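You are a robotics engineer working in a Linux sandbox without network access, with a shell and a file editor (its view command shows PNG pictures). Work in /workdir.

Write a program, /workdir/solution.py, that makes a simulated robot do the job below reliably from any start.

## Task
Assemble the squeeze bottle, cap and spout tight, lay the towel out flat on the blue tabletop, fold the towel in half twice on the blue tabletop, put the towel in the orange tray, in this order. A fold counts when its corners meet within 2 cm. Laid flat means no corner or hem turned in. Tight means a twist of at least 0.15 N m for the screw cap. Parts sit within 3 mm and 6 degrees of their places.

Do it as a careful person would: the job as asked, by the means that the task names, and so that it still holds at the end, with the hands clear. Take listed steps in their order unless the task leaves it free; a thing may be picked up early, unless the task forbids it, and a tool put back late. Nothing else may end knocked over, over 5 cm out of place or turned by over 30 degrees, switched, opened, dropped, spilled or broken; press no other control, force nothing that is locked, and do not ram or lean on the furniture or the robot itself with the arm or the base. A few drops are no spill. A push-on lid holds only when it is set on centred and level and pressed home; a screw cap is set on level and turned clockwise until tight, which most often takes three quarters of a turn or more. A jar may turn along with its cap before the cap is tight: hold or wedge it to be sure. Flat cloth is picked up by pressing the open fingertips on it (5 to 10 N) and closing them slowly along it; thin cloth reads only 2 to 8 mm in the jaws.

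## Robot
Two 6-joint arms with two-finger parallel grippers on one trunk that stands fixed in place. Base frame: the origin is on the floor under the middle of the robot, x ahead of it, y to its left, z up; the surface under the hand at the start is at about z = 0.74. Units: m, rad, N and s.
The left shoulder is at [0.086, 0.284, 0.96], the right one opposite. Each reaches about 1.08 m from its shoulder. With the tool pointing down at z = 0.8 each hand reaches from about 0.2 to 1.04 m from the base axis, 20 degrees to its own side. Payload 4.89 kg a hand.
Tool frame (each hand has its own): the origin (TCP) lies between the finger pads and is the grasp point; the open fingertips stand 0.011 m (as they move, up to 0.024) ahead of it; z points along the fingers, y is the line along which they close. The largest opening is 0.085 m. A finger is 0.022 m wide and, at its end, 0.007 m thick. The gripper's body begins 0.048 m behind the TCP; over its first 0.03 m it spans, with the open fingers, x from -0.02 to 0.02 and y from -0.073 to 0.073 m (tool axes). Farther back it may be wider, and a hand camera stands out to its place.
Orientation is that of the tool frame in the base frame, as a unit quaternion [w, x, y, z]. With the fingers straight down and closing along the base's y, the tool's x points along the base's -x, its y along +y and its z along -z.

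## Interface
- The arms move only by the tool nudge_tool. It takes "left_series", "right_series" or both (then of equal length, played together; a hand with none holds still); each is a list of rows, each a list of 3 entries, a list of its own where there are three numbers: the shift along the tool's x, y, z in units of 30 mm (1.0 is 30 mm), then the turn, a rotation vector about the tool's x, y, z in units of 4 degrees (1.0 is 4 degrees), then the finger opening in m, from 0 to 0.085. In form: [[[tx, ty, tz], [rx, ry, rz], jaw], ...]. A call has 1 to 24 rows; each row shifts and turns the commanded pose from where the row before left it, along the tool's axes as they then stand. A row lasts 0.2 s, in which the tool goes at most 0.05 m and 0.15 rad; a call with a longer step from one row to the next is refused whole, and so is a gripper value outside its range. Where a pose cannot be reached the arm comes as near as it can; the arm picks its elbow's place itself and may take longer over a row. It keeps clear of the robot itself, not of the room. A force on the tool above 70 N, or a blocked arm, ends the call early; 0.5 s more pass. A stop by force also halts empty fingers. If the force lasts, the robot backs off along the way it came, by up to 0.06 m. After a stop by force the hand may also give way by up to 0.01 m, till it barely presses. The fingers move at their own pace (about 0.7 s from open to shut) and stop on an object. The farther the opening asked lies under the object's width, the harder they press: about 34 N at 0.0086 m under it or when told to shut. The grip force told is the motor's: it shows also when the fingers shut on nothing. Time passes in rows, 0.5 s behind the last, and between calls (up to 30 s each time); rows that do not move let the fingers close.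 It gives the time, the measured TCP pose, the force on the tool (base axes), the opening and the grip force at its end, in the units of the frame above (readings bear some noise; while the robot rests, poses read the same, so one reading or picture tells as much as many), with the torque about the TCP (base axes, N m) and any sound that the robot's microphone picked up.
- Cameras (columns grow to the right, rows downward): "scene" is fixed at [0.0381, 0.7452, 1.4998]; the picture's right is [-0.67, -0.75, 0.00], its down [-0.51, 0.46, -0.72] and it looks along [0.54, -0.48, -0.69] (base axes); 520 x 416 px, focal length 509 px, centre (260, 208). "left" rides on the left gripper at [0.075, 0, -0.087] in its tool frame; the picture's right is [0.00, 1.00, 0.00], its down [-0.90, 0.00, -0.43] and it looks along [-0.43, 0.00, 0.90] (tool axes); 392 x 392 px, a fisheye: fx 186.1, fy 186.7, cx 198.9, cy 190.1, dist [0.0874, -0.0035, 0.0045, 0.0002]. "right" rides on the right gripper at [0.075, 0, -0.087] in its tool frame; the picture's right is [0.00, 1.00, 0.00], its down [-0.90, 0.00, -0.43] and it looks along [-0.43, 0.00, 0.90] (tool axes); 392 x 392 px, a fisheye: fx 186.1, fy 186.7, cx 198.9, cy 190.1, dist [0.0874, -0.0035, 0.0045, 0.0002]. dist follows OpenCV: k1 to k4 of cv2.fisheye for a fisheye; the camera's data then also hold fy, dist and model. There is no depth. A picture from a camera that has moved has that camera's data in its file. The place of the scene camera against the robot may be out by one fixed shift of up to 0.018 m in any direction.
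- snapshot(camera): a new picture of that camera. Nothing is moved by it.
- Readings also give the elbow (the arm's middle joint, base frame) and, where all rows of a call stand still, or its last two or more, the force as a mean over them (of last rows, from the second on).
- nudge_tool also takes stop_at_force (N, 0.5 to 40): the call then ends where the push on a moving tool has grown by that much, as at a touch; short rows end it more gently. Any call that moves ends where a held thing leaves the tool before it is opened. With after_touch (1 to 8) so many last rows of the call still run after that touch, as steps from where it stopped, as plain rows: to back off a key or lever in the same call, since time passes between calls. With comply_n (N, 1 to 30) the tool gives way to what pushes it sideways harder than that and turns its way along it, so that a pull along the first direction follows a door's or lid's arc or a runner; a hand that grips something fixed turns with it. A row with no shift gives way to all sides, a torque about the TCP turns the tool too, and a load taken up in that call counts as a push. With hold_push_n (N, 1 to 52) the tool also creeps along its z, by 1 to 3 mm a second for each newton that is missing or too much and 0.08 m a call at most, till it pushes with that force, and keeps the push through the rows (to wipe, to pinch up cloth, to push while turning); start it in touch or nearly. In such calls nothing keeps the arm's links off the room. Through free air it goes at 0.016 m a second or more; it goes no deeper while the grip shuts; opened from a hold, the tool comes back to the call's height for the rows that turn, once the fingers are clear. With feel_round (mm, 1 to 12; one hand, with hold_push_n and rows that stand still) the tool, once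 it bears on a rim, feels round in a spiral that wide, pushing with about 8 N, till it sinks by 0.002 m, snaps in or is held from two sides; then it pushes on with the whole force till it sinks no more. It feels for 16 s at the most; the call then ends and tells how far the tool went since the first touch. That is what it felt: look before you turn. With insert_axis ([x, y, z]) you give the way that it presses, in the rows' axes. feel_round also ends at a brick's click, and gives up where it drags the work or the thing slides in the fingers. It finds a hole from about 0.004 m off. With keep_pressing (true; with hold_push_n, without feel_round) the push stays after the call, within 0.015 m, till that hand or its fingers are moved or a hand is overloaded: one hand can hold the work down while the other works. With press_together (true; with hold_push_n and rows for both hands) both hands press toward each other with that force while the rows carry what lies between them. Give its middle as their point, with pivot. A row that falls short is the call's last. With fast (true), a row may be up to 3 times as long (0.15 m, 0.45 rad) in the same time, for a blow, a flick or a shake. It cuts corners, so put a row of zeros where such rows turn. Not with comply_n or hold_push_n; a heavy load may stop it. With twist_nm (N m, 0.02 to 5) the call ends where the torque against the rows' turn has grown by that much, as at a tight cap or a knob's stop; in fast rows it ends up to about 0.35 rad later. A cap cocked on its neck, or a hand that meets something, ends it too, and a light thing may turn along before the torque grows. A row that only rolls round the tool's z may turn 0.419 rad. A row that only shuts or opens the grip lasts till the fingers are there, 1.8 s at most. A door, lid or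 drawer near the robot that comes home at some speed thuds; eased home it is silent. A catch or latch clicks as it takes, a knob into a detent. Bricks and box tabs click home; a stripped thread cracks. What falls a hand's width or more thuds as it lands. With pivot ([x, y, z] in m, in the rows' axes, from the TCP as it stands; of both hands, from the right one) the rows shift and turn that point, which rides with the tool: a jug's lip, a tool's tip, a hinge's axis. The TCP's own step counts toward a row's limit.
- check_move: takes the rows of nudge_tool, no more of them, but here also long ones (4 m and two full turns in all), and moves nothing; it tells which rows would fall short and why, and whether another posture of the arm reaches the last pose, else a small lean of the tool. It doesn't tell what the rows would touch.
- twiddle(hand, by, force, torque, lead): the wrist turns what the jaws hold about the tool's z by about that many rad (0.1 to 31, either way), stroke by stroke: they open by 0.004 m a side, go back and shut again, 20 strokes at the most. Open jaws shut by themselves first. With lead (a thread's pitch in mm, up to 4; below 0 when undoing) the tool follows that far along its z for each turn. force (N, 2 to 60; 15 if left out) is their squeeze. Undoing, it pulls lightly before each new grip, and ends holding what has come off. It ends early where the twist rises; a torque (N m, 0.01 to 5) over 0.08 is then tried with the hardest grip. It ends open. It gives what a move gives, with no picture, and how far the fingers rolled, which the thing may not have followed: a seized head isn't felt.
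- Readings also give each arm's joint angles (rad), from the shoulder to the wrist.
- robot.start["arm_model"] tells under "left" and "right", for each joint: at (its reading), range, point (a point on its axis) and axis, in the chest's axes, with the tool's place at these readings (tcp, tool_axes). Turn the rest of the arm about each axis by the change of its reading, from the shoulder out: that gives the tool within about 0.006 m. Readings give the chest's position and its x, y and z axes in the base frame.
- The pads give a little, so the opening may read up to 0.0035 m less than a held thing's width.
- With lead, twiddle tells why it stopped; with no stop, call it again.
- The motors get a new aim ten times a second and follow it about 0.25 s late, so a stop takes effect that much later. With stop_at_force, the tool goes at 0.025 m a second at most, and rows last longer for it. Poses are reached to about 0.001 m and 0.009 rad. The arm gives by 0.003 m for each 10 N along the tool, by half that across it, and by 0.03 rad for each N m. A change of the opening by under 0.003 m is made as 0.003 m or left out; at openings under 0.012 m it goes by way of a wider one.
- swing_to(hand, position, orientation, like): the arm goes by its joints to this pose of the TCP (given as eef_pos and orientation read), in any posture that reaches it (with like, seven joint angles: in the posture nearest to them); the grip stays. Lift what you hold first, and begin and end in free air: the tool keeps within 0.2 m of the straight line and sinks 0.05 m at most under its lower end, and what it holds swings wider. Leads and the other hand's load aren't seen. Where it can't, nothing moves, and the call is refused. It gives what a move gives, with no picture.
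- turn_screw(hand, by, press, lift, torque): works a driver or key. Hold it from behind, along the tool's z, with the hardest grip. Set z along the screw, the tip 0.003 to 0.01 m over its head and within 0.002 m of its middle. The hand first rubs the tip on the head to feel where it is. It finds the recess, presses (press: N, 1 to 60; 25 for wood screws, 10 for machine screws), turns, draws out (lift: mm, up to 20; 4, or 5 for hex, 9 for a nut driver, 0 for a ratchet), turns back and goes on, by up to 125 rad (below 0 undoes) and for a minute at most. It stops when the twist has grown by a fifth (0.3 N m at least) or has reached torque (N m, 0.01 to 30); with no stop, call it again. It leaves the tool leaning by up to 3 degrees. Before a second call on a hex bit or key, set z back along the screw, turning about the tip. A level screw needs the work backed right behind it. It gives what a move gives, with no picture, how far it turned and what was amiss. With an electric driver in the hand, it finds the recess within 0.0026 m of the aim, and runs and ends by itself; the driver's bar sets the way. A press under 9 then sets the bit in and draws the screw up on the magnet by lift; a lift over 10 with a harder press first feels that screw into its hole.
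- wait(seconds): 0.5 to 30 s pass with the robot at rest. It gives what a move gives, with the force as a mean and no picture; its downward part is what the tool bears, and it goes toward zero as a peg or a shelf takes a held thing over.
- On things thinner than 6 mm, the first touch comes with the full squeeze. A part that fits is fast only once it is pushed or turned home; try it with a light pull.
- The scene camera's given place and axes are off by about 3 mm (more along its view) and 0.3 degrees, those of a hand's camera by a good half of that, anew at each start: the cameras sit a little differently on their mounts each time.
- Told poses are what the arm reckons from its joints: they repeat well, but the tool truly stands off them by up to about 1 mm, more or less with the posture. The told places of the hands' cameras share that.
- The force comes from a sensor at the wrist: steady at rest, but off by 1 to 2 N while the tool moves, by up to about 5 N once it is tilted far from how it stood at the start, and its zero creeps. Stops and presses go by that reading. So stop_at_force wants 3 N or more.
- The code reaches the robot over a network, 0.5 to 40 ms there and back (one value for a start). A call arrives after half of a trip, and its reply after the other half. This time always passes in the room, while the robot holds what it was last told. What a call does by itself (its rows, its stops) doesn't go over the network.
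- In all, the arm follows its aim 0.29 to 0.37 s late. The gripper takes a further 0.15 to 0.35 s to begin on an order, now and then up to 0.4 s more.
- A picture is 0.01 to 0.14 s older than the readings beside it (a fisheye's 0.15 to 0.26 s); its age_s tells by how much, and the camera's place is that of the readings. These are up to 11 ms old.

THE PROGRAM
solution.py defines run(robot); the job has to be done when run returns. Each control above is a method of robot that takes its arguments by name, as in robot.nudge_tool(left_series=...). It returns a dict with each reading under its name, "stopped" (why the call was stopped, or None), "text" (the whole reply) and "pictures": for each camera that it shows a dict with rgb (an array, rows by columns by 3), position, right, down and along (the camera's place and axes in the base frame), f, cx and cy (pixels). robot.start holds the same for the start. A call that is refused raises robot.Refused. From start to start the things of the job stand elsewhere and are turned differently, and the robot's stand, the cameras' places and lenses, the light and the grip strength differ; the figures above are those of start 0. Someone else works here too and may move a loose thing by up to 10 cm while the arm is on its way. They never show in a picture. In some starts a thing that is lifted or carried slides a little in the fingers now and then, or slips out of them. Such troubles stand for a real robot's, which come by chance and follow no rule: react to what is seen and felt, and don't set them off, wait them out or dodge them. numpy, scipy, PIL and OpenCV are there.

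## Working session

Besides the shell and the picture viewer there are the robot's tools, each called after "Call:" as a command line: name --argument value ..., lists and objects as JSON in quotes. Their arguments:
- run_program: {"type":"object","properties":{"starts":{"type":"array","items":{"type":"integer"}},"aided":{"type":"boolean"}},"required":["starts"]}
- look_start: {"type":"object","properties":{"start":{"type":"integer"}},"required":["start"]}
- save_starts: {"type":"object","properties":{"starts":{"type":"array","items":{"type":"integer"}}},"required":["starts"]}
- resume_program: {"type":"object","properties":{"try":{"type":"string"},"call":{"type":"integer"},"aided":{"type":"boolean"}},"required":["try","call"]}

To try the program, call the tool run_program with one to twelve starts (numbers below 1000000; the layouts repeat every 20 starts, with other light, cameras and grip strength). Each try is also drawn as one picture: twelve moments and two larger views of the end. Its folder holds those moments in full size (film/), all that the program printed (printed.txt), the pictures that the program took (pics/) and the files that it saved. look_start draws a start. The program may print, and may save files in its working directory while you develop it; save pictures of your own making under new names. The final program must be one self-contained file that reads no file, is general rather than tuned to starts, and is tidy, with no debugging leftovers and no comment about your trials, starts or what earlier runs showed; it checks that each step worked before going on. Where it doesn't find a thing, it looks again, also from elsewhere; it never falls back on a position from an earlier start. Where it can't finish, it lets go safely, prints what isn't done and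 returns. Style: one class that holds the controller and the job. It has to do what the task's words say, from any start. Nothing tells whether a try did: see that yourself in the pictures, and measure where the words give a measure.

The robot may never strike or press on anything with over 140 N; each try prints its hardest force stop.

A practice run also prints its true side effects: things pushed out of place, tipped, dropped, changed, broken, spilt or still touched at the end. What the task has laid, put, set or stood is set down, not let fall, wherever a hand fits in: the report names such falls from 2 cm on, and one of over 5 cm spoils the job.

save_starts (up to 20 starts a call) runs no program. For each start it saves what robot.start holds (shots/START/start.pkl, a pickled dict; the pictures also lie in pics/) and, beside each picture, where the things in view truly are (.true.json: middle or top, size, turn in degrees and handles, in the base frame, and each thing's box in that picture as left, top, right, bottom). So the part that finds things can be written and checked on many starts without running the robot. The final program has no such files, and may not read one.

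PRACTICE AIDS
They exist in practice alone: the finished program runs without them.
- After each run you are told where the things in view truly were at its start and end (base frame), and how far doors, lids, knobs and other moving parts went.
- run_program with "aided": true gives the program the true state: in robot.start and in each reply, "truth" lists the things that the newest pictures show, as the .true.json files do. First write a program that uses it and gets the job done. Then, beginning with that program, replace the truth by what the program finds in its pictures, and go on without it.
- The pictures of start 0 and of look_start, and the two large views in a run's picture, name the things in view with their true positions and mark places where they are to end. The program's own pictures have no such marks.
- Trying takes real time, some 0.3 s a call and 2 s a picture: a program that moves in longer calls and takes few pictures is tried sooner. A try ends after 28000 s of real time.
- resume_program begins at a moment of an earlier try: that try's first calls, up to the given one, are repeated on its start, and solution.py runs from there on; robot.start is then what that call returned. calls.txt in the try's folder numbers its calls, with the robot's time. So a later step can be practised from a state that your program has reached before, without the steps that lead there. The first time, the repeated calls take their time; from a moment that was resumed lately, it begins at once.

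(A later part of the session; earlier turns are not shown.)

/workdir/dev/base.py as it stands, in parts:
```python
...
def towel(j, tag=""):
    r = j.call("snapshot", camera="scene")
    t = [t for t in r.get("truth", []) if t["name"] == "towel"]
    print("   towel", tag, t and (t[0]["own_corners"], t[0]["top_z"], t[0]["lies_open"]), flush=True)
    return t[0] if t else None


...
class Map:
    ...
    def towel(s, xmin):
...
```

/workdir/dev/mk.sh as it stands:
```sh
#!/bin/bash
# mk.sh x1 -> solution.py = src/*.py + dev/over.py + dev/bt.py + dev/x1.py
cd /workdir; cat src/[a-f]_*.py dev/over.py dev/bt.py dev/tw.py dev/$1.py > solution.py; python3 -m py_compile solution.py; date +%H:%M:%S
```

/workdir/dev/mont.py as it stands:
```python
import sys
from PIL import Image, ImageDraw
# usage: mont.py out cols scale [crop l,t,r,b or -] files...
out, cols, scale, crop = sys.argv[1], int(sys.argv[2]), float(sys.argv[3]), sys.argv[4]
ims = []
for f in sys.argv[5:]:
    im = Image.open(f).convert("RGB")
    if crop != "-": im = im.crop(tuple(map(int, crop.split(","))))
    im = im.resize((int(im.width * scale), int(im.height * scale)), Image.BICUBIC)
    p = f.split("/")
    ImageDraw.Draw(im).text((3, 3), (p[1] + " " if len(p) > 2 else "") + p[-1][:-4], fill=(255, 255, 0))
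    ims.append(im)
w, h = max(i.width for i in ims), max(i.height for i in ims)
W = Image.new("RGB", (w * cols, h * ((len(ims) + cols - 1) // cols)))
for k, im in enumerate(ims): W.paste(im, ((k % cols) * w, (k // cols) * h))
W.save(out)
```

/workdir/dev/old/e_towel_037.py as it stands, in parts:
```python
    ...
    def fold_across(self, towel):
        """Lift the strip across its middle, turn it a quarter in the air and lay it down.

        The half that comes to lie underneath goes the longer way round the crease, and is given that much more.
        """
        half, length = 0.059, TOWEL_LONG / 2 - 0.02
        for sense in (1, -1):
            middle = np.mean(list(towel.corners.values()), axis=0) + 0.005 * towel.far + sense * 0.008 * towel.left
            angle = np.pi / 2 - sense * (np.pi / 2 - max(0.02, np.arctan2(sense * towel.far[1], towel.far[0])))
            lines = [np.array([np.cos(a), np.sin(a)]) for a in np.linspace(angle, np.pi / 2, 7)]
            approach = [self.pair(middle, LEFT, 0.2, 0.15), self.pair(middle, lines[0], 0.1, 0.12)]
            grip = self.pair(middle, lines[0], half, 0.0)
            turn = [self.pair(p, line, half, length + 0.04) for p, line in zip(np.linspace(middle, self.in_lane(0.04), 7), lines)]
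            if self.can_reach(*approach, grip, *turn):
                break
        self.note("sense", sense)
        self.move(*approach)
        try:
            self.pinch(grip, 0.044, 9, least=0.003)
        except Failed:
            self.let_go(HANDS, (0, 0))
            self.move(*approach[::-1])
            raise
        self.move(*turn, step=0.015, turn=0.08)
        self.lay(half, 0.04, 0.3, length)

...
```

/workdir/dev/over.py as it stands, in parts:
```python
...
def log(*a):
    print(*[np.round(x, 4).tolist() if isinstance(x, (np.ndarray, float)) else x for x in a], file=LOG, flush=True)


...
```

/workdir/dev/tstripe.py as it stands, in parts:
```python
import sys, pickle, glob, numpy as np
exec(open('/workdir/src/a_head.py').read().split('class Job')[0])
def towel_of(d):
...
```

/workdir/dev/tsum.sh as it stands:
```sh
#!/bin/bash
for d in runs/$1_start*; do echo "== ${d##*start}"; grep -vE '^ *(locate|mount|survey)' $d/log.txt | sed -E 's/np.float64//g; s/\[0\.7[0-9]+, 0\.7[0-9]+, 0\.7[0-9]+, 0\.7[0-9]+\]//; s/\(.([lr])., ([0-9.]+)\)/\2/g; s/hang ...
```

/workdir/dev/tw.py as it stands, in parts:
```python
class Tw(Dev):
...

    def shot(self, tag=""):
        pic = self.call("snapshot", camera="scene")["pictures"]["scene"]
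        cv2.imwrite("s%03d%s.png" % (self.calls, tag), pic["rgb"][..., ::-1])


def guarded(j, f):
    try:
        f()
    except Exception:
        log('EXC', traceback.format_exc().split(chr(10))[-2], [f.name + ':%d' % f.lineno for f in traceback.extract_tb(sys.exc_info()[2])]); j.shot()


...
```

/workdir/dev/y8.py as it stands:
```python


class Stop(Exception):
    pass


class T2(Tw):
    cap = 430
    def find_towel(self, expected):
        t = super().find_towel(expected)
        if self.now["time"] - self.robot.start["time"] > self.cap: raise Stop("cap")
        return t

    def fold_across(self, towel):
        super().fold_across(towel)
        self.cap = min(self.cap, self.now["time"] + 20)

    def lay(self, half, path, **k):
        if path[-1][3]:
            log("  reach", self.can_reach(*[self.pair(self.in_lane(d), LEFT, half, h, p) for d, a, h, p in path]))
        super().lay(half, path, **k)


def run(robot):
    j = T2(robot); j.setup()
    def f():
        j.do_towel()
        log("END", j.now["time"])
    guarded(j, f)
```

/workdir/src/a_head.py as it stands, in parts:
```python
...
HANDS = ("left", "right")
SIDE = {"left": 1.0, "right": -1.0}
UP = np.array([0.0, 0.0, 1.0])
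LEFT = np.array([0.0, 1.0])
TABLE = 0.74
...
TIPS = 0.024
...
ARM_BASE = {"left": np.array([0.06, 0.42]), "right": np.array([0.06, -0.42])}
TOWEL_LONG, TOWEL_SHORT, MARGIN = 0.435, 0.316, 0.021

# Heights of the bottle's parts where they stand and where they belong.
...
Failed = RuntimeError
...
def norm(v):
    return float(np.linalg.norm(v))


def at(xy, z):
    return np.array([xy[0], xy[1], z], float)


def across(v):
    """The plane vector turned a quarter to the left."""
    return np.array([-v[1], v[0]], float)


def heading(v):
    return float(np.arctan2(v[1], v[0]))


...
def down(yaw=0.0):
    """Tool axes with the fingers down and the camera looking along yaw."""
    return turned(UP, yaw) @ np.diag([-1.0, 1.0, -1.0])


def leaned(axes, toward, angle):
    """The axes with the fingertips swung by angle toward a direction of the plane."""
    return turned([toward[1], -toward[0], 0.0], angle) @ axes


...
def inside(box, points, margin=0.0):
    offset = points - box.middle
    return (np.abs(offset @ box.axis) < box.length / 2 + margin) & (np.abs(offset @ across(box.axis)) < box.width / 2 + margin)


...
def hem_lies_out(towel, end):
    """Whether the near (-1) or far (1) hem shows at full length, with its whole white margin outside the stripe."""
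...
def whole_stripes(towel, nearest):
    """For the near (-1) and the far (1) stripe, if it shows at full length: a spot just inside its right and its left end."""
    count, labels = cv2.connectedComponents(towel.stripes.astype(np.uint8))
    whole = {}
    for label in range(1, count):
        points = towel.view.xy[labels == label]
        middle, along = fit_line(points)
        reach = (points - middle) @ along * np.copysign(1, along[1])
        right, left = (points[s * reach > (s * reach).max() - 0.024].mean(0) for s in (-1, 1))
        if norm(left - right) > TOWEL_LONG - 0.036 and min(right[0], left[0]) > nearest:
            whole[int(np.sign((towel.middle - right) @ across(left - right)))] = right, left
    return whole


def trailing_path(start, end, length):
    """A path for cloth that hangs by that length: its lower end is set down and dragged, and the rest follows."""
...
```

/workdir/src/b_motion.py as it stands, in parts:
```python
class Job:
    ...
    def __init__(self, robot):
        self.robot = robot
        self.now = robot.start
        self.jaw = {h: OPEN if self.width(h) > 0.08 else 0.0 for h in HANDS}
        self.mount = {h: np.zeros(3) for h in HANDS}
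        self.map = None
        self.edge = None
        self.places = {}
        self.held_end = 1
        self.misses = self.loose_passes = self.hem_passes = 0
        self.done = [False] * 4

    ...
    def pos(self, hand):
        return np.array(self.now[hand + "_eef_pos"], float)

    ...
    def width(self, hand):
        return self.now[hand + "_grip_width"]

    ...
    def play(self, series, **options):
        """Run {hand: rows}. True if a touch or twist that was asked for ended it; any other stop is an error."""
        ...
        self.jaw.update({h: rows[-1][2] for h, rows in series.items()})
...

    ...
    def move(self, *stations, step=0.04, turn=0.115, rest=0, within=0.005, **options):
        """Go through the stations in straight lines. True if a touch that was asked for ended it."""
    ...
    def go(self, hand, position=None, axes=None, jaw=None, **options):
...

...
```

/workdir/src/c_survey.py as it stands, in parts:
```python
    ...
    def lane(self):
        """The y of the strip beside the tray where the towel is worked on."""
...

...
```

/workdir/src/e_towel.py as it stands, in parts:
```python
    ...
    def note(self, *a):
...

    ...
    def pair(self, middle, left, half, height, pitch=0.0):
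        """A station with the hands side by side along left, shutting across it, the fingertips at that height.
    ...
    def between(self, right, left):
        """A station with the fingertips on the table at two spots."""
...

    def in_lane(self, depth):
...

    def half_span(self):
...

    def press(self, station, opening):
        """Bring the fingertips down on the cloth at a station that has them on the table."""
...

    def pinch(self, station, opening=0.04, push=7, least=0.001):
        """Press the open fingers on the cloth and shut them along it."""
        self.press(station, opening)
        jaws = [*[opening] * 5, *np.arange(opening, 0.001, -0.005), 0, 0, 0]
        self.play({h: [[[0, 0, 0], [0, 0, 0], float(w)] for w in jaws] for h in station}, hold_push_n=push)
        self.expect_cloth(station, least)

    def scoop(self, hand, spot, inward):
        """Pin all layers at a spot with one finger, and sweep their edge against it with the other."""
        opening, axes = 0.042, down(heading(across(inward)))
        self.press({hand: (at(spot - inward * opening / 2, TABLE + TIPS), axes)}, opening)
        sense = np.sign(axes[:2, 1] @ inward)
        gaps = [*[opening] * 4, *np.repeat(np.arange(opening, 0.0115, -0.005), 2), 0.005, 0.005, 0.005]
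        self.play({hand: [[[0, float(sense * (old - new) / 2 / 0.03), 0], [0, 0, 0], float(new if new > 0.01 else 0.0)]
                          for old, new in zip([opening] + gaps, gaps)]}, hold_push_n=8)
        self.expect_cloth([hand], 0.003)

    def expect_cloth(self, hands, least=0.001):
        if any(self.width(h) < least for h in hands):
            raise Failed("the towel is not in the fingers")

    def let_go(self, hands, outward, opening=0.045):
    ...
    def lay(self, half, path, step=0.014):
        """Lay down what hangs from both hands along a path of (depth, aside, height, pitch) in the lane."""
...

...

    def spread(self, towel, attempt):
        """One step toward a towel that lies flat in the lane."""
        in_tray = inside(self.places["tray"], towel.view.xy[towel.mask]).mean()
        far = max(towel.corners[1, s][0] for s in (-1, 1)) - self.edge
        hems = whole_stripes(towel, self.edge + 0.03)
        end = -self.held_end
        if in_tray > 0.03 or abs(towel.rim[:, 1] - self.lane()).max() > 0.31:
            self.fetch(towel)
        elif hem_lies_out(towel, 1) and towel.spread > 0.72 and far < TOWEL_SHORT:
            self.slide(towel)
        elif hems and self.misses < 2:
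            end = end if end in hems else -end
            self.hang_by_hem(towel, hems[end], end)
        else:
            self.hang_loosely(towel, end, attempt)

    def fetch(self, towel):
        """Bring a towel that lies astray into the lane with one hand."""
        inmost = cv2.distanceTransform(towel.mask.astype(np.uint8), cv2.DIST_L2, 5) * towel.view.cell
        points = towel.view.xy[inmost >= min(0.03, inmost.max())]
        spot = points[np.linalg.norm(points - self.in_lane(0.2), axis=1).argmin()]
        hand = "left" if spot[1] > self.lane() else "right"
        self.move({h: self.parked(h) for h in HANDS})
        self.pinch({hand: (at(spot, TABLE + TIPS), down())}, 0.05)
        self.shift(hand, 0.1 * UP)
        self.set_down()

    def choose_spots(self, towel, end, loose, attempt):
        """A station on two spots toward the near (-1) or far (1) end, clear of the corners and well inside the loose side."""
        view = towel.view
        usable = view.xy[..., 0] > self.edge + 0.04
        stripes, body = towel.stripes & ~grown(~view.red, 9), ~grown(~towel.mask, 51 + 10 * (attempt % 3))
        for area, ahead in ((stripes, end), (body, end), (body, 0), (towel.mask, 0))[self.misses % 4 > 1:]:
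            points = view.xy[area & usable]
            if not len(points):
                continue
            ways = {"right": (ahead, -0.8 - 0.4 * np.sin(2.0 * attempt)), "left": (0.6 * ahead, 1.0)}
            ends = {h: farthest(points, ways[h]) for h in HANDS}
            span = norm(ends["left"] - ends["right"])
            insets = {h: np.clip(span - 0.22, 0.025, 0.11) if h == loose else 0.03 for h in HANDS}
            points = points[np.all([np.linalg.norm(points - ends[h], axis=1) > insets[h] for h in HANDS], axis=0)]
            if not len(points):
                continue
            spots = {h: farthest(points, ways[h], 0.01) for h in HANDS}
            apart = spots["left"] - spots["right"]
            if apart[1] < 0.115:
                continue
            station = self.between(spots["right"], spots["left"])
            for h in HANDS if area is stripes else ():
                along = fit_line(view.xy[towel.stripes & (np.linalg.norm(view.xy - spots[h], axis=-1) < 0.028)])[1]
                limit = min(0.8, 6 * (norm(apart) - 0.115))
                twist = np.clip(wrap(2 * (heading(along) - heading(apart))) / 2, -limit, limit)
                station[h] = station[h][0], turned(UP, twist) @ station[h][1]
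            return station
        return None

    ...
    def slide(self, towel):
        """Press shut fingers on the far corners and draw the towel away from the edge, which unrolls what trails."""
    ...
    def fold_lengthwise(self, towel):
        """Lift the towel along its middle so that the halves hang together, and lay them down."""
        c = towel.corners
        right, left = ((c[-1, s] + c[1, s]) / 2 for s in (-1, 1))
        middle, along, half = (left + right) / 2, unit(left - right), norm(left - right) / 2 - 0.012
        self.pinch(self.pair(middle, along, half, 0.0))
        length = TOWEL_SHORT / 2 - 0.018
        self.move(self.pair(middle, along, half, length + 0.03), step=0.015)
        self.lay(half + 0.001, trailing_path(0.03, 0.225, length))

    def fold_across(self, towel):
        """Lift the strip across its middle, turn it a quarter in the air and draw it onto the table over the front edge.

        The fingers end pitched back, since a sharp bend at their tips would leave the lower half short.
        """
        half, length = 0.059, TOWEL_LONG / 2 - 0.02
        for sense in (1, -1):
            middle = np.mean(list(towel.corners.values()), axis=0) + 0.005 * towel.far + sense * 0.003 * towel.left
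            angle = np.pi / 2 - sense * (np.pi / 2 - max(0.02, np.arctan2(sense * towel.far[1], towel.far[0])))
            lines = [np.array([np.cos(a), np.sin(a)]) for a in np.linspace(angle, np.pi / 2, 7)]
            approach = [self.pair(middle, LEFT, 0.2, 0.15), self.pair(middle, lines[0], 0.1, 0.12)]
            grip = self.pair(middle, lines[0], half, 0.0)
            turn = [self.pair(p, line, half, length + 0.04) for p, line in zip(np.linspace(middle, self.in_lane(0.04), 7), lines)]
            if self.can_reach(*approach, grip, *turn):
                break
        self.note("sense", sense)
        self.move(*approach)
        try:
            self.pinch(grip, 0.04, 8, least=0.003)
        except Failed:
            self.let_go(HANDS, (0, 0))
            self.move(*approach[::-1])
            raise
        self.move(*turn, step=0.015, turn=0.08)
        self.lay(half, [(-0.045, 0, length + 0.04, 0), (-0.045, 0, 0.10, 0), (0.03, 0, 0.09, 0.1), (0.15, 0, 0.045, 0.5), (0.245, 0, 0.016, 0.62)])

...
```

```bash
cd /workdir; dev/tsum.sh 040
```

```text
== 0
see 2 t 2 0.28 0.804 [71, 67] ;-;loose -1 right;pinch 5 [0.0023, 0.0059];slack 0.0292
see 16 t 47 0.75 0.774 [] ;-;loose 1 right;pinch 20 [0.0023, 0.0023];slack 0.0647
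see 30 t 85 0.83 0.771 [] ;-;loose -1 left;pinch 35 [0.002, 0.002];slack 0.0539
see 45 t 125 0.85 0.769 [] ;-;slide
see 53 t 144 0.95 0.757 [] ;-;pinch 56 [0.0035, 0.0023];hem 1 1
see 65 t 182 0.89 0.77 [] ;-;pinch 68 [0.0023, 0.0023];hem -1 -1
see 78 t 228 0.85 0.745 [] [0.682, 0.741, 0.741, 0.679];-;slide
see 88 t 249 1.0 0.744 [] ;folds 0 0.322 0.447 0.978 0.0101;pinch 93 [0.0023, 0.0023]
see 101 t 282 0.51 0.756 [6, 10] ;folds 1 0.1655 0.4561 0.9587 0.0131;sense 1;pinch 107 [0.0031, 0.0062];reach True
see 118 t 331 0.25 0.76 [8, 5, 7, 7, 9, 2] [[2, -2, -3], [-1, 5, -1], [-1, -2, 1], [-1, -3, 3]];folds 2 0.2311 0.1635 0.9735 0.0103
see 133 t 373 0.26 0.782 [30, 34, 6, 34, 21, 23] [[6, -22, -2], [-8, 5, -2], [-11, 8, 2], [13, 11, 3]];EXC <run_path>.Stop: cap ['guarded:1184', 'f:1222', 'do_towel:1022', 'find_towel:1206'];

== 1
see 2 t 2 0.26 0.809 [93, 30] ;-;loose -1 right;pinch 6 [0.0043, 0.0];mishap the towel is not in the fingers
see 10 t 29 0.27 0.807 [97, 39] ;-;loose -1 right;pinch 14 [0.0032, 0.0052];slack 0.0379
see 24 t 75 0.41 0.77 [92] ;-;loose 1 right;pinch 29 [0.0043, 0.0023];slack 0.0965
see 39 t 118 0.68 0.772 [] ;-;loose -1 left;pinch 42 [0.002, 0.002];slack 0.0866
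see 52 t 157 0.72 0.771 [] ;-;loose 1 right;pinch 55 [0.0023, 0.0043];slack 0.0483
see 65 t 200 0.8 0.769 [] ;-;loose -1 right;pinch 68 [0.0032, 0.0023];slack 0.0681
see 78 t 242 0.77 0.771 [] ;-;loose 1 left;pinch 81 [0.0043, 0.0023];slack 0.0933
see 91 t 288 0.81 0.769 [] ;-;loose -1 right;pinch 96 [0.002, 0.002];slack 0.0614
see 106 t 327 0.79 0.779 [] ;-;pinch 109 [0.0023, 0.0023];hem 1 1
see 118 t 361 0.89 0.769 [] ;-;pinch 123 [0.0032, 0.0023];hem -1 -1
see 133 t 404 0.85 0.749 [] [0.679, 0.741, 0.741, 0.688];-;slide
see 143 t 425 0.99 0.752 [] ;folds 0 0.3215 0.4471 0.9823 0.0105;pinch 146 [0.0029, 0.0023]
see 154 t 465 0.5 0.756 [7, 6] ;EXC <run_path>.Stop: cap ['guarded:1184', 'f:1222', 'do_towel:1022', 'find_towel:1206'];

== 12
see 2 t 2 0.3 0.8 [72] 
see 4 t 4 0.3 0.8 [72] ;-;loose -1 right;pinch 7 [0.0035, 0.0031];slack 0.0173
see 18 t 50 0.65 0.78 [] ;-;loose 1 right;pinch 23 [0.0027, 0.0031];slack 0.0955
see 33 t 92 0.73 0.769 [] ;-;loose -1 left;pinch 36 [0.0023, 0.002];slack -0.0381
see 46 t 129 0.56 0.767 [] ;-;pinch 50 [0.0062, 0.0023];hem 1 1
see 59 t 170 0.86 0.773 [] ;-;pinch 62 [0.0023, 0.0023];hem -1 -1
see 72 t 206 0.84 0.746 [] [0.681, 0.741, 0.741, 0.679];-;slide
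see 80 t 225 0.99 0.746 [] ;folds 0 0.3227 0.4484 0.9754 0.0092;pinch 83 [0.0027, 0.0023]
see 91 t 266 0.49 0.755 [7, 7] ;folds 1 0.165 0.457 0.9641 0.0117;sense 1;pinch 97 [0.0051, 0.002];mishap the towel is not in the fingers
see 103 t 301 0.49 0.757 [23, 6] ;-;loose 1 right;pinch 106 [0.0023, 0.002];slack 0.0479
see 116 t 339 0.88 0.757 [] ;-;pinch 119 [0.0023, 0.0023];hem -1 -1
see 129 t 380 0.84 0.746 [] [0.741, 0.681, 0.68, 0.741];-;slide
see 139 t 401 1.0 0.749 [] ;folds 0 0.3227 0.4471 0.9807 0.0087;pinch 144 [0.0023, 0.002]
see 152 t 435 0.49 0.757 [9, 4] ;EXC <run_path>.Stop: cap ['guarded:1184', 'f:1222', 'do_towel:1022', 'find_towel:1206'];

== 13
see 2 t 3 0.26 0.8 [93, 67] 
see 4 t 5 0.26 0.8 [93, 67] ;-;loose -1 right;pinch 8 [0.0016, 0.0048];slack 0.0275
see 21 t 53 0.62 0.778 [] [0.661, 0.741, 0.744, 0.741];-;loose 1 right;pinch 26 [0.0036, 0.0044];slack 0.09
see 36 t 96 0.72 0.771 [] ;-;loose -1 left;pinch 41 [0.0052, 0.0028];slack 0.0666
see 51 t 138 0.76 0.772 [] ;-;loose 1 right;pinch 56 [0.0024, 0.0024];slack 0.063
see 66 t 175 0.8 0.761 [] ;-;loose -1 right;pinch 71 [0.0024, 0.002];slack 0.0923
see 81 t 215 0.68 0.777 [] ;-;loose 1 left;pinch 85 [0.0024, 0.0036];slack 0.0296
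see 95 t 262 0.87 0.766 [] ;-;pinch 98 [0.0032, 0.0024];hem -1 -1
see 108 t 303 0.82 0.749 [] [0.681, 0.741, 0.742, 0.679];-;pinch 111 [0.0024, 0.0032];hem 1 1
see 120 t 347 0.9 0.769 [] ;-;pinch 123 [0.0024, 0.0024];hem -1 -1
see 133 t 382 0.82 0.747 [] [0.676, 0.741, 0.741, 0.679];-;pinch 138 [0.0028, 0.0036];hem 1 1
see 147 t 422 0.82 0.77 [] ;-;loose -1 right;pinch 152 [0.002, 0.0024];slack 0.1001
see 164 t 471 0.59 0.772 [] 
see 166 t 473 0.59 0.772 [] ;EXC <run_path>.Stop: cap ['guarded:1184', 'f:1222', 'do_towel:1022', 'find_towel:1206'];

== 2
see 2 t 2 0.29 0.804 [73] ;-;loose -1 right;pinch 5 [0.0041, 0.0035];slack 0.0522
see 15 t 47 0.64 0.784 [] ;-;loose 1 right;pinch 18 [0.0043, 0.0052];slack 0.0557
see 28 t 89 0.87 0.771 [] ;-;pinch 33 [0.0023, 0.0023];hem -1 -1
see 43 t 126 0.84 0.748 [] [0.684, 0.741, 0.741, 0.681];-;slide
see 51 t 145 1.0 0.746 [] ;folds 0 0.32 0.446 0.98 0.0098;pinch 54 [0.0041, 0.0041]
see 62 t 187 0.5 0.755 [10, 8] ;folds 1 0.1657 0.4571 0.9518 0.0122;sense 1;pinch 68 [0.0052, 0.0041];reach True
see 79 t 236 0.24 0.759 [7, 5, 6, 5, 7, 3] [[2, -2, -2], [-1, 4, -1], [-2, -2, 1], [0, -2, 3]];folds 2 0.2297 0.164 0.9698 0.0098;mishap the towel is not in the fingers
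see 92 t 263 0.25 0.769 [7, 6, 6, 11, 14, 15] [[-1, -2, -2], [-4, 4, -1], [-6, -1, 1], [10, 0, 3]];EXC <run_path>.Stop: cap ['guarded:1184', 'f:1222', 'do_towel:1022', 'find_towel:1206'];

== 8
see 2 t 2 0.27 0.804 [85] 
see 4 t 4 0.27 0.804 [85] ;-;loose -1 right;pinch 9 [0.0095, 0.0075];slack 0.0616
see 19 t 49 0.72 0.78 [] ;-;loose 1 right;pinch 23 [0.0025, 0.0025];slack 0.0567
see 33 t 88 0.84 0.773 [] ;-;loose -1 left;pinch 38 [0.0025, 0.0055];slack 0.0544
see 48 t 129 0.8 0.77 [] ;-;loose 1 right;pinch 52 [0.0025, 0.0025];slack 0.0792
see 62 t 165 0.77 0.775 [] ;-;loose -1 right;pinch 67 [0.0025, 0.0047];slack 0.0716
see 77 t 207 0.86 0.771 [] ;-;slide
see 85 t 225 0.96 0.768 [] ;-;pinch 88 [0.0025, 0.0032];hem 1 1
see 97 t 264 0.9 0.757 [] ;-;pinch 102 [0.0032, 0.0027];hem -1 -1
see 112 t 304 0.85 0.746 [] [0.681, 0.741, 0.741, 0.692];-;slide
see 122 t 324 1.0 0.747 [] ;folds 0 0.3186 0.447 0.9816 0.0121;pinch 125 [0.0025, 0.0032]
see 133 t 360 0.5 0.755 [3, 13] ;folds 1 0.1638 0.4543 0.9674 0.0151;sense 1;pinch 139 [0.0032, 0.0045];reach True
see 150 t 408 0.26 0.759 [6, 8, 6, 21, 20, 17] [[1, -6, -3], [-4, -3, -3], [-2, -2, 3], [6, 13, 3]];folds 2 0.2288 0.1641 0.9798 0.0108
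see 167 t 451 0.26 0.764 [8, 18, 13, 30, 30, 21] [[2, -12, -3], [-5, -8, -3], [-6, 3, 4], [10, 17, 2]];EXC <run_path>.Stop: cap ['guarded:1184', 'f:1222', 'do_towel:1022', 'find_towel:1206'];
```

```bash
cd /workdir
python3 dev/mont.py tmp/a.png 5 0.48 40,0,580,410 $(ls runs/040_start8/m*.png | sed -n 3,9p) $(ls runs/040_start13/m*.png | sed -n 3,13p) $(ls runs/040_start1/m*.png | sed -n 3,9p)
```

```text
(no output)
```

View /workdir/tmp/a.png

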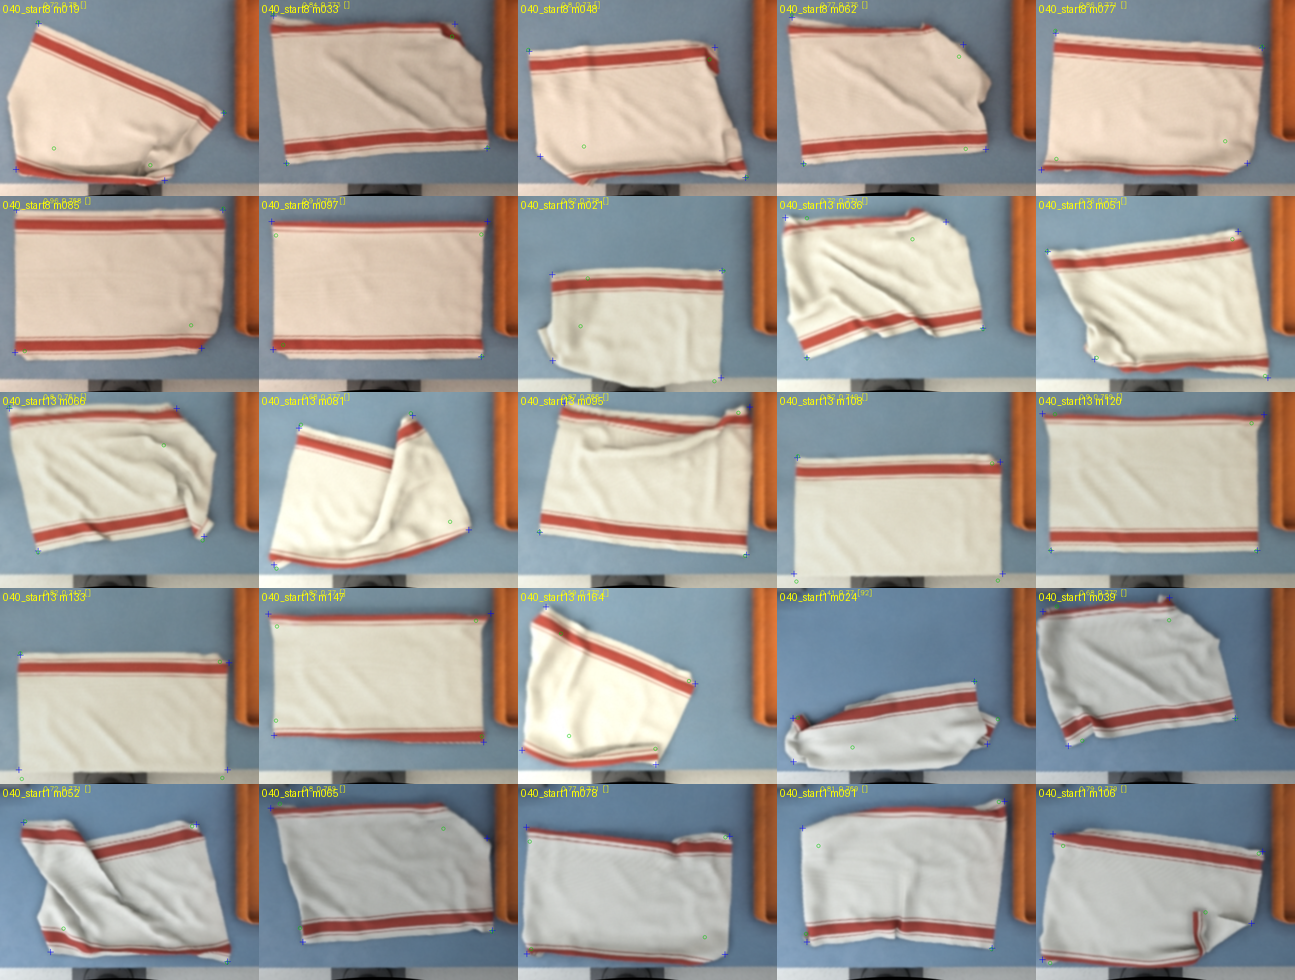

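```bash
cd /workdir && python3 dev/mont.py tmp/a.png 5 0.75 140,60,480,400 runs/040_start0/m118.png runs/040_start0/m133.png runs/040_start2/m079.png runs/040_start2/m092.png runs/040_start8/m122.png runs/040_start8/m133.png runs/040_start8/m150.png runs/040_start8/m167.png runs/040_start12/m091.png runs/040_start12/m103.png; grep -E '^(12[0-9]|13[0-2]) ' runs/040_start0/trace.txt | cut -c1-200;  grep -E '^(8[2-9]) ' runs/040_start2/trace.txt | cut -c1-200; grep -E '^(15[3-9]) ' runs/040_start8/trace.txt | cut -c1-200
```

```text
121 nudge_tool t=338.9 {} | r [0.6188, 0.0257, 0.7879] F[1.4, 0.4, 0.2] T[-0.04, 0.19, 0.0] w0.0421 []
122 nudge_tool t=340.3 {'stop_at_force': 5} | r [0.6186, 0.0262, 0.7683] F[1.0, 0.2, 0.2] T[-0.03, 0.13, 0.0] w0.0421 []
123 nudge_tool t=345.2 {'hold_push_n': 8} | r [0.6007, 0.0258, 0.7681] F[2.1, 0.0, 6.9] T[-0.09, 0.12, 0.02] w0.0047 []
124 nudge_tool t=350.6 {} | r [0.4699, -0.0369, 1.0316] F[0.7, 0.0, -0.4] T[-0.01, 0.1, -0.01] w0.0023 []
125 nudge_tool t=356.1 {} | r [0.4295, -0.3175, 0.9823] F[0.7, 0.2, -0.2] T[-0.02, 0.1, 0.02] w0.0023 []
126 nudge_tool t=357.0 {} | r [0.4296, -0.3176, 0.9844] F[0.7, 0.2, 0.1] T[-0.04, 0.1, 0.0] w0.0023 []
127 nudge_tool t=362.5 {} | r [0.6455, -0.3186, 0.8438] F[0.1, -0.3, 0.1] T[0.06, 0.02, 0.0] w0.0023 []
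128 nudge_tool t=364.6 {} | r [0.6883, -0.317, 0.7842] F[0.5, 0.1, 5.1] T[-0.12, 0.09, 0.0] w0.0023 []
129 nudge_tool t=366.6 {} | r [0.7079, -0.3172, 0.7818] F[0.5, 0.4, 0.0] T[-0.08, 0.06, -0.01] w0.0402 []
130 nudge_tool t=368.1 {} | r [0.7078, -0.3172, 0.8619] F[1.2, 0.3, 0.0] T[-0.04, 0.18, -0.04] w0.0402 []
131 nudge_tool t=369.1 {} | r [0.7087, -0.3174, 0.9105] F[0.6, 0.2, -0.3] T[-0.04, 0.09, -0.02] w0.0402 []
132 nudge_tool t=372.8 {} | l [0.4004, 0.5205, 1.0401] F[0.5, 0.1, -1.3] T[-0.01, 0.06, 0.0] w0.0850 | r [0.6853, -0.3175, 1.02] F[0.4, 0.3, 0.1] T[-0.05, 0.04, -0.02] w0.0850 []
82 nudge_tool t=244.0 {} | r [0.622, -0.0236, 0.7906] F[-0.3, 0.2, -0.4] T[-0.05, -0.03, 0.01] w0.0420 []
83 wait t=245.0 {'seconds': 0.5} | l [0.3998, 0.5205, 1.0401] F[-0.1, 0.3, -0.2] T[-0.05, 0.0, 0.0] w0.0853 | r [0.622, -0.0236, 0.7907] F[-0.2, 0.1, -0.2] T[-0.03, -0.02, 0.01] w0.0420 []
84 nudge_tool t=246.1 {} | r [0.621, -0.0251, 0.7888] F[-0.4, 0.3, -0.3] T[-0.04, -0.05, 0.02] w0.0420 []
85 nudge_tool t=247.8 {'stop_at_force': 5} | r [0.6206, -0.025, 0.7681] F[0.0, -0.4, -0.2] T[0.04, 0.03, 0.02] w0.0420 []
86 nudge_tool t=253.3 {'hold_push_n': 8} | r [0.6025, -0.0254, 0.7694] F[0.5, -1.2, 8.3] T[-0.04, -0.01, 0.01] w0.0029 []
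87 nudge_tool t=255.9 {} | l [0.3998, 0.5205, 1.0401] F[-0.2, 0.3, 0.2] T[-0.05, -0.02, 0.01] w0.0853 | r [0.6025, -0.0256, 0.7706] F[-0.1, 0.2, -0.3] T[-0.03, -0.02, 0.01] w0.0499 []
88 nudge_tool t=257.6 {} | r [0.6011, -0.0254, 0.9051] F[-0.3, 0.0, -0.6] T[0.0, -0.02, -0.01] w0.0499 []
89 wait t=258.6 {'seconds': 0.5} | l [0.3998, 0.5205, 1.0401] F[-0.3, 0.2, -0.3] T[-0.02, -0.03, 0.01] w0.0853 | r [0.6012, -0.0254, 0.9049] F[-0.3, 0.1, -0.5] T[-0.02, -0.03, 0.0] w0.0499 []
153 nudge_tool t=415.3 {} | r [0.6692, 0.0264, 0.7872] F[-0.2, 0.1, 0.1] T[-0.02, -0.04, 0.01] w0.0425 []
154 wait t=416.4 {'seconds': 0.5} | l [0.4001, 0.5202, 1.0406] F[0.6, -0.2, 0.7] T[0.02, 0.11, 0.01] w0.0853 | r [0.6692, 0.0264, 0.7874] F[0.0, 0.3, 0.1] T[-0.05, -0.02, 0.0] w0.0425 []
155 nudge_tool t=417.4 {} | r [0.6679, 0.0268, 0.7882] F[0.0, -0.3, 0.1] T[0.03, -0.02, 0.01] w0.0425 []
156 nudge_tool t=419.0 {'stop_at_force': 5} | r [0.6686, 0.0275, 0.7691] F[-0.4, -0.5, 0.7] T[0.06, -0.06, 0.03] w0.0425 []
157 nudge_tool t=424.4 {'hold_push_n': 8} | r [0.6516, 0.0277, 0.7672] F[2.3, -1.1, 7.6] T[0.1, -0.03, 0.0] w0.0045 []
158 nudge_tool t=429.8 {} | r [0.5188, -0.0335, 1.0306] F[0.0, -0.7, -0.2] T[0.09, 0.01, -0.02] w0.0045 []
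159 nudge_tool t=435.2 {} | r [0.4779, -0.315, 0.9838] F[-0.6, -0.5, 0.2] T[0.07, -0.11, 0.01] w0.0045 []
```

View /workdir/tmp/a.png

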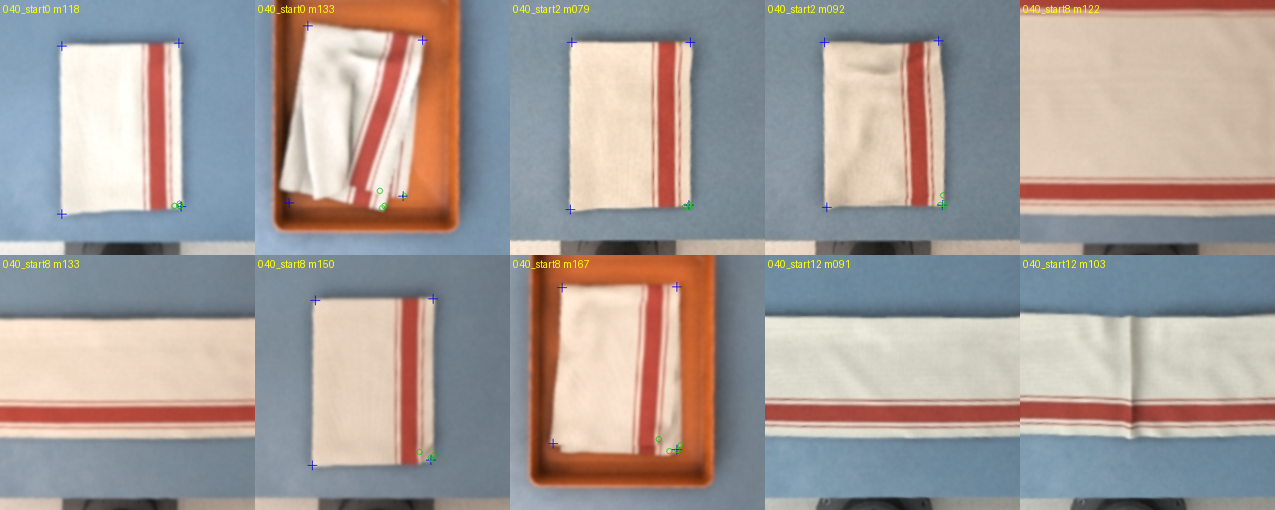

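```bash
cd /workdir && grep -h "hold_push" runs/040_start0/trace.txt | cut -c1-190 | sed -E 's/T\[[^]]*\]//g' | tail -8; python3 - <<'EOF'
import re
s=open('src/e_towel.py').read()
def sub(name, new):
    global s
    m=re.search(r'    def %s\(.*?(?=\n    def |\n    # ----|\Z)'%name, s, re.S)
    assert m, name
    s=s[:m.start()]+new.strip('\n')+'\n'+s[m.end():]
sub('pinch','''
    def pinch(self, station, opening=0.04, push=7, least=0.001):
        """Press the open fingers on the cloth and shut them along it. A hand that catches too little smooths it back and tries harder."""
        self.press(station, opening)
        hands, jaws = list(station), [opening] * 5
        for harder in (0, 5, 10):
            jaws += [*np.arange(jaws[-1], 0.001, -0.005), 0, 0, 0]
            for part in (jaws[:-16], jaws[-16:]) if len(jaws) > 24 else (jaws,):
                self.play({h: [[[0, 0, 0], [0, 0, 0], float(w)] for w in part] for h in hands}, hold_push_n=push + harder)
            self.note("pinched", [self.width(h) for h in station])
            hands = [h for h in station if self.width(h) < least]
            if not hands:
                return
            jaws = [*np.arange(0.015, opening + 0.006, 0.005), opening + 0.005, opening + 0.005]
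        raise Failed("the towel is not in the fingers")
''')
sub('scoop','''
    def scoop(self, hand, spot, inward):
        """Pin all layers at a spot with one finger, and sweep their edge against it with the other, which is tilted down to the table."""
        opening, axes = 0.042, leaned(down(heading(across(inward))), inward, 0.17)
        self.press({hand: (at(spot - inward * opening / 2, TABLE + 0.002) - TIPS * axes[:, 2], axes)}, opening)
        sense = np.sign(axes[:2, 1] @ inward)
        gaps = [*[opening] * 4, *np.repeat(np.arange(opening, 0.0115, -0.005), 2), 0.005, 0.005, 0.005]
        self.play({hand: [[[0, float(sense * (old - new) / 2 / 0.03), 0], [0, 0, 0], float(new if new > 0.01 else 0.0)]
                          for old, new in zip([opening] + gaps, gaps)]}, hold_push_n=8)
        self.note("scooped", self.width(hand))
        self.go(hand, self.pos(hand) + 0.02 * UP + at(0.01 * inward, 0), step=0.01, rest=2)
        self.note("lifted", self.width(hand))
        self.expect_cloth([hand], 0.0035)
''')
sub('spread','''
    def spread(self, towel, attempt):
        """One step toward a towel that lies flat in the lane."""
        in_tray = inside(self.places["tray"], towel.view.xy[towel.mask]).mean()
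        far = max(towel.corners[1, s][0] for s in (-1, 1)) - self.edge
        if in_tray > 0.03 or abs(towel.rim[:, 1] - self.lane()).max() > 0.31:
            return self.fetch(towel)
        if hem_lies_out(towel, 1) and towel.spread > 0.72 and far < TOWEL_SHORT - 0.015:
            return self.slide(towel)
        hems, end = whole_stripes(towel, self.edge + 0.03), -self.held_end
        if hems and self.misses < 2:
            end, loose = end if end in hems else -end, None
            station = self.between(*hems[end])
        else:
            loose = self.doubled
            station = self.choose_spots(towel, end, loose, attempt)
        if station is None:
            return self.fetch(towel)
        self.note("hang", end, bool(hems), loose)
        half = self.hang(station, 0.35 if loose else 0.30)
        slack = TOWEL_LONG / 2 - INSET - half
        self.note("slack", slack)
        self.doubled = None
        if loose:
            self.last_loose = loose
            path = sideways_path(end, SIDE[loose], slack)
        else:
            if slack > 0.012 and towel.spread > 0.6:
                self.doubled = max(HANDS, key=lambda h: self.width(h) - 0.003 * (h == self.last_loose) - 0.0002 * SIDE[h])
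            self.hem_passes += bool(hems)
            end *= -1 if hems and self.hem_passes % 6 == 5 else 1
            path = hem_path(end, overhang=bool(hems) and towel.spread > 0.8)
        self.held_end = end
        self.lay(half, path, step=0.02)
''')
sub('hang','''
    def hang(self, station, height):
        """Lift the towel by two spots and pull them taut. Half the distance between them."""
        self.misses += 1
        self.pinch(station)
        self.misses = 0
        middle = self.in_lane(0.2)
        self.move({h: (self.pos(h) + 0.05 * UP,) for h in HANDS}, self.pair(middle, LEFT, self.half_span() - 0.005, height), step=0.03, rest=1)
        self.move(self.pair(middle, LEFT, TOWEL_LONG / 2 + 0.01, height), step=0.003, stop_at_force=3)
        return self.half_span() - 0.002
''')
for n in ('hang_loosely','hang_by_hem'):
    m=re.search(r'    def %s\(.*?(?=    def |    # ----|\Z)'%n, s, re.S); s=s[:m.start()]+s[m.end():]
s=s.replace("np.clip(span - 0.22, 0.025, 0.11) if h == loose else 0.03 for h in HANDS}","np.clip(span - 0.22, 0.025, 0.11) if h == loose else np.clip((span - 0.14) / 2, 0.005, 0.025) for h in HANDS}")
s=s.replace("self.pinch(grip, 0.04, 8, least=0.003)","self.pinch(grip, 0.044, 9, least=0.003)")
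s=s.replace("self.lay(half + 0.001, trailing_path(0.03, 0.225, length))","self.lay(half + 0.001, trailing_path(0.03, 0.225, length))")
open('src/e_towel.py','w').write(s)

a=open('src/a_head.py').read()
a=a.replace("TOWEL_LONG, TOWEL_SHORT, MARGIN = 0.435, 0.316, 0.021","TOWEL_LONG, TOWEL_SHORT, MARGIN = 0.435, 0.316, 0.021\nINSET = 0.03")
a=a.replace('''        right, left = (points[s * reach > (s * reach).max() - 0.024].mean(0) for s in (-1, 1))
        if norm(left - right) > TOWEL_LONG - 0.036 and min(right[0], left[0]) > nearest:
            whole[int(np.sign((towel.middle - right) @ across(left - right)))] = right, left
''','''        if np.ptp(reach) > TOWEL_LONG - 0.016:
            right, left = (points[np.abs((s * reach).max() - INSET - s * reach) < 0.012].mean(0) for s in (-1, 1))
            if min(right[0], left[0]) > nearest:
                whole[int(np.sign((towel.middle - right) @ across(left - right)))] = right, left
''')
a=a.rstrip('\n')+'''


def hem_path(end, overhang):
    """A path that lays the towel down by one hem. The other trails, drawn over the table's edge or dragged on the top."""
    length = TOWEL_SHORT - 0.052
    if end < 0:
        return trailing_path(*((0.31, -0.012) if overhang else (0.35, 0.05)), length)
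    return [(depth, 0, height, 0) for depth, height in ((-0.04, 0.32), (-0.04, 0.17), (0.03, 0.16), (0.2, 0.09), (0.295, 0.024), (0.31, 0.009))]


def sideways_path(end, side, slack):
    """A path that lays the towel down so that the side that dangles trails as well."""
    path = [(0.0, 1, 0.35), (0.02, 1, 0.29), (0.08, 1, 0.24), (0.19, 1, 0.17), (0.23, 0.7, 0.12), (0.29, 0.07, 0.03), (0.30, 0, 0.009)]
    return [(0.01 + way if end > 0 else 0.35 - way, side * (min(0.14, 2 * slack + 0.02) * trail - slack), height, 0) for way, trail, height in path]


'''
open('src/a_head.py','w').write(a)
t=open('src/b_motion.py').read()
t=t.replace("self.misses = self.loose_passes = self.hem_passes = 0","self.misses = self.hem_passes = 0\n        self.doubled = self.last_loose = None")
open('src/b_motion.py','w').write(t)
t=open('dev/tw.py').read()
i=t.index("    def pinch"); k=t.index("    def shot")
open('dev/tw.py','w').write(t[:i]+t[k:])
EOF
sed -i 's/^        if path\[-1\]\[3\]:/        if False:/' dev/y8.py
cat > dev/tsum.sh <<'EOF'
#!/bin/bash
for d in runs/$1_start*; do echo "== ${d##*start}"; grep -vE '^ *(locate|mount|survey)' $d/log.txt | sed -E 's/np.float64//g; s/\[0\.[67][0-9]*, 0\.[67][0-9]*, 0\.[67][0-9]*, 0\.[67][0-9]*\]//; s/^ +[0-9]* ?//; s/folds None.*/-/; s/0\.00([0-9]+)/.\1/g; s/pinched /p/; s/ None//; s/\[.guarded.*//; s/ \[\] */ /' | tr '\n' ';' | sed 's/;see /\n/g' | cut -c1-230; echo; done
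EOF
dev/mk.sh y8
```

```text
49 nudge_tool t=137.1 {'hold_push_n': 4} | l [0.6836, 0.2373, 0.7662] F[-0.7, 0.5, 3.8]  w0.0000 | r [0.6838, -0.1619, 0.7655] F[-1.0, 0.8, 6.1]  w0
56 nudge_tool t=159.9 {'hold_push_n': 7} | l [0.687, 0.2415, 0.7662] F[-0.7, -0.7, 6.5]  w0.0035 | r [0.6841, -0.1684, 0.7657] F[-1.1, -0.8, 7.0]  w0.
68 nudge_tool t=205.6 {'hold_push_n': 7} | l [0.434, 0.2354, 0.7665] F[0.5, 0.2, 0.9]  w0.0023 | r [0.4364, -0.17, 0.7655] F[-4.1, -1.0, 22.3]  w0.0023 
83 nudge_tool t=238.3 {'hold_push_n': 4} | l [0.5818, 0.2396, 0.7659] F[-0.4, 1.4, 6.2]  w0.0000 | r [0.5829, -0.1591, 0.7655] F[0.7, 0.3, 3.1]  w0.000
84 nudge_tool t=242.4 {'hold_push_n': 4} | l [0.6834, 0.238, 0.7661] F[-1.3, -0.1, 4.2]  w0.0000 | r [0.6826, -0.1641, 0.7654] F[-0.2, 0.4, 3.7]  w0.000
93 nudge_tool t=262.5 {'hold_push_n': 7} | l [0.5561, 0.2396, 0.7659] F[1.2, -1.5, 6.9]  w0.0023 | r [0.5559, -0.168, 0.7657] F[0.0, 1.9, 7.6]  w0.002
107 nudge_tool t=302.8 {'hold_push_n': 8} | l [0.5911, 0.0389, 0.7672] F[-0.3, -0.4, 8.0]  w0.0031 | r [0.4671, 0.0391, 0.7667] F[0.1, 0.2, 7.8]  w0.006
123 nudge_tool t=345.2 {'hold_push_n': 8} | r [0.6007, 0.0258, 0.7681] F[2.1, 0.0, 6.9]  w0.0047 []
10:06:37
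```

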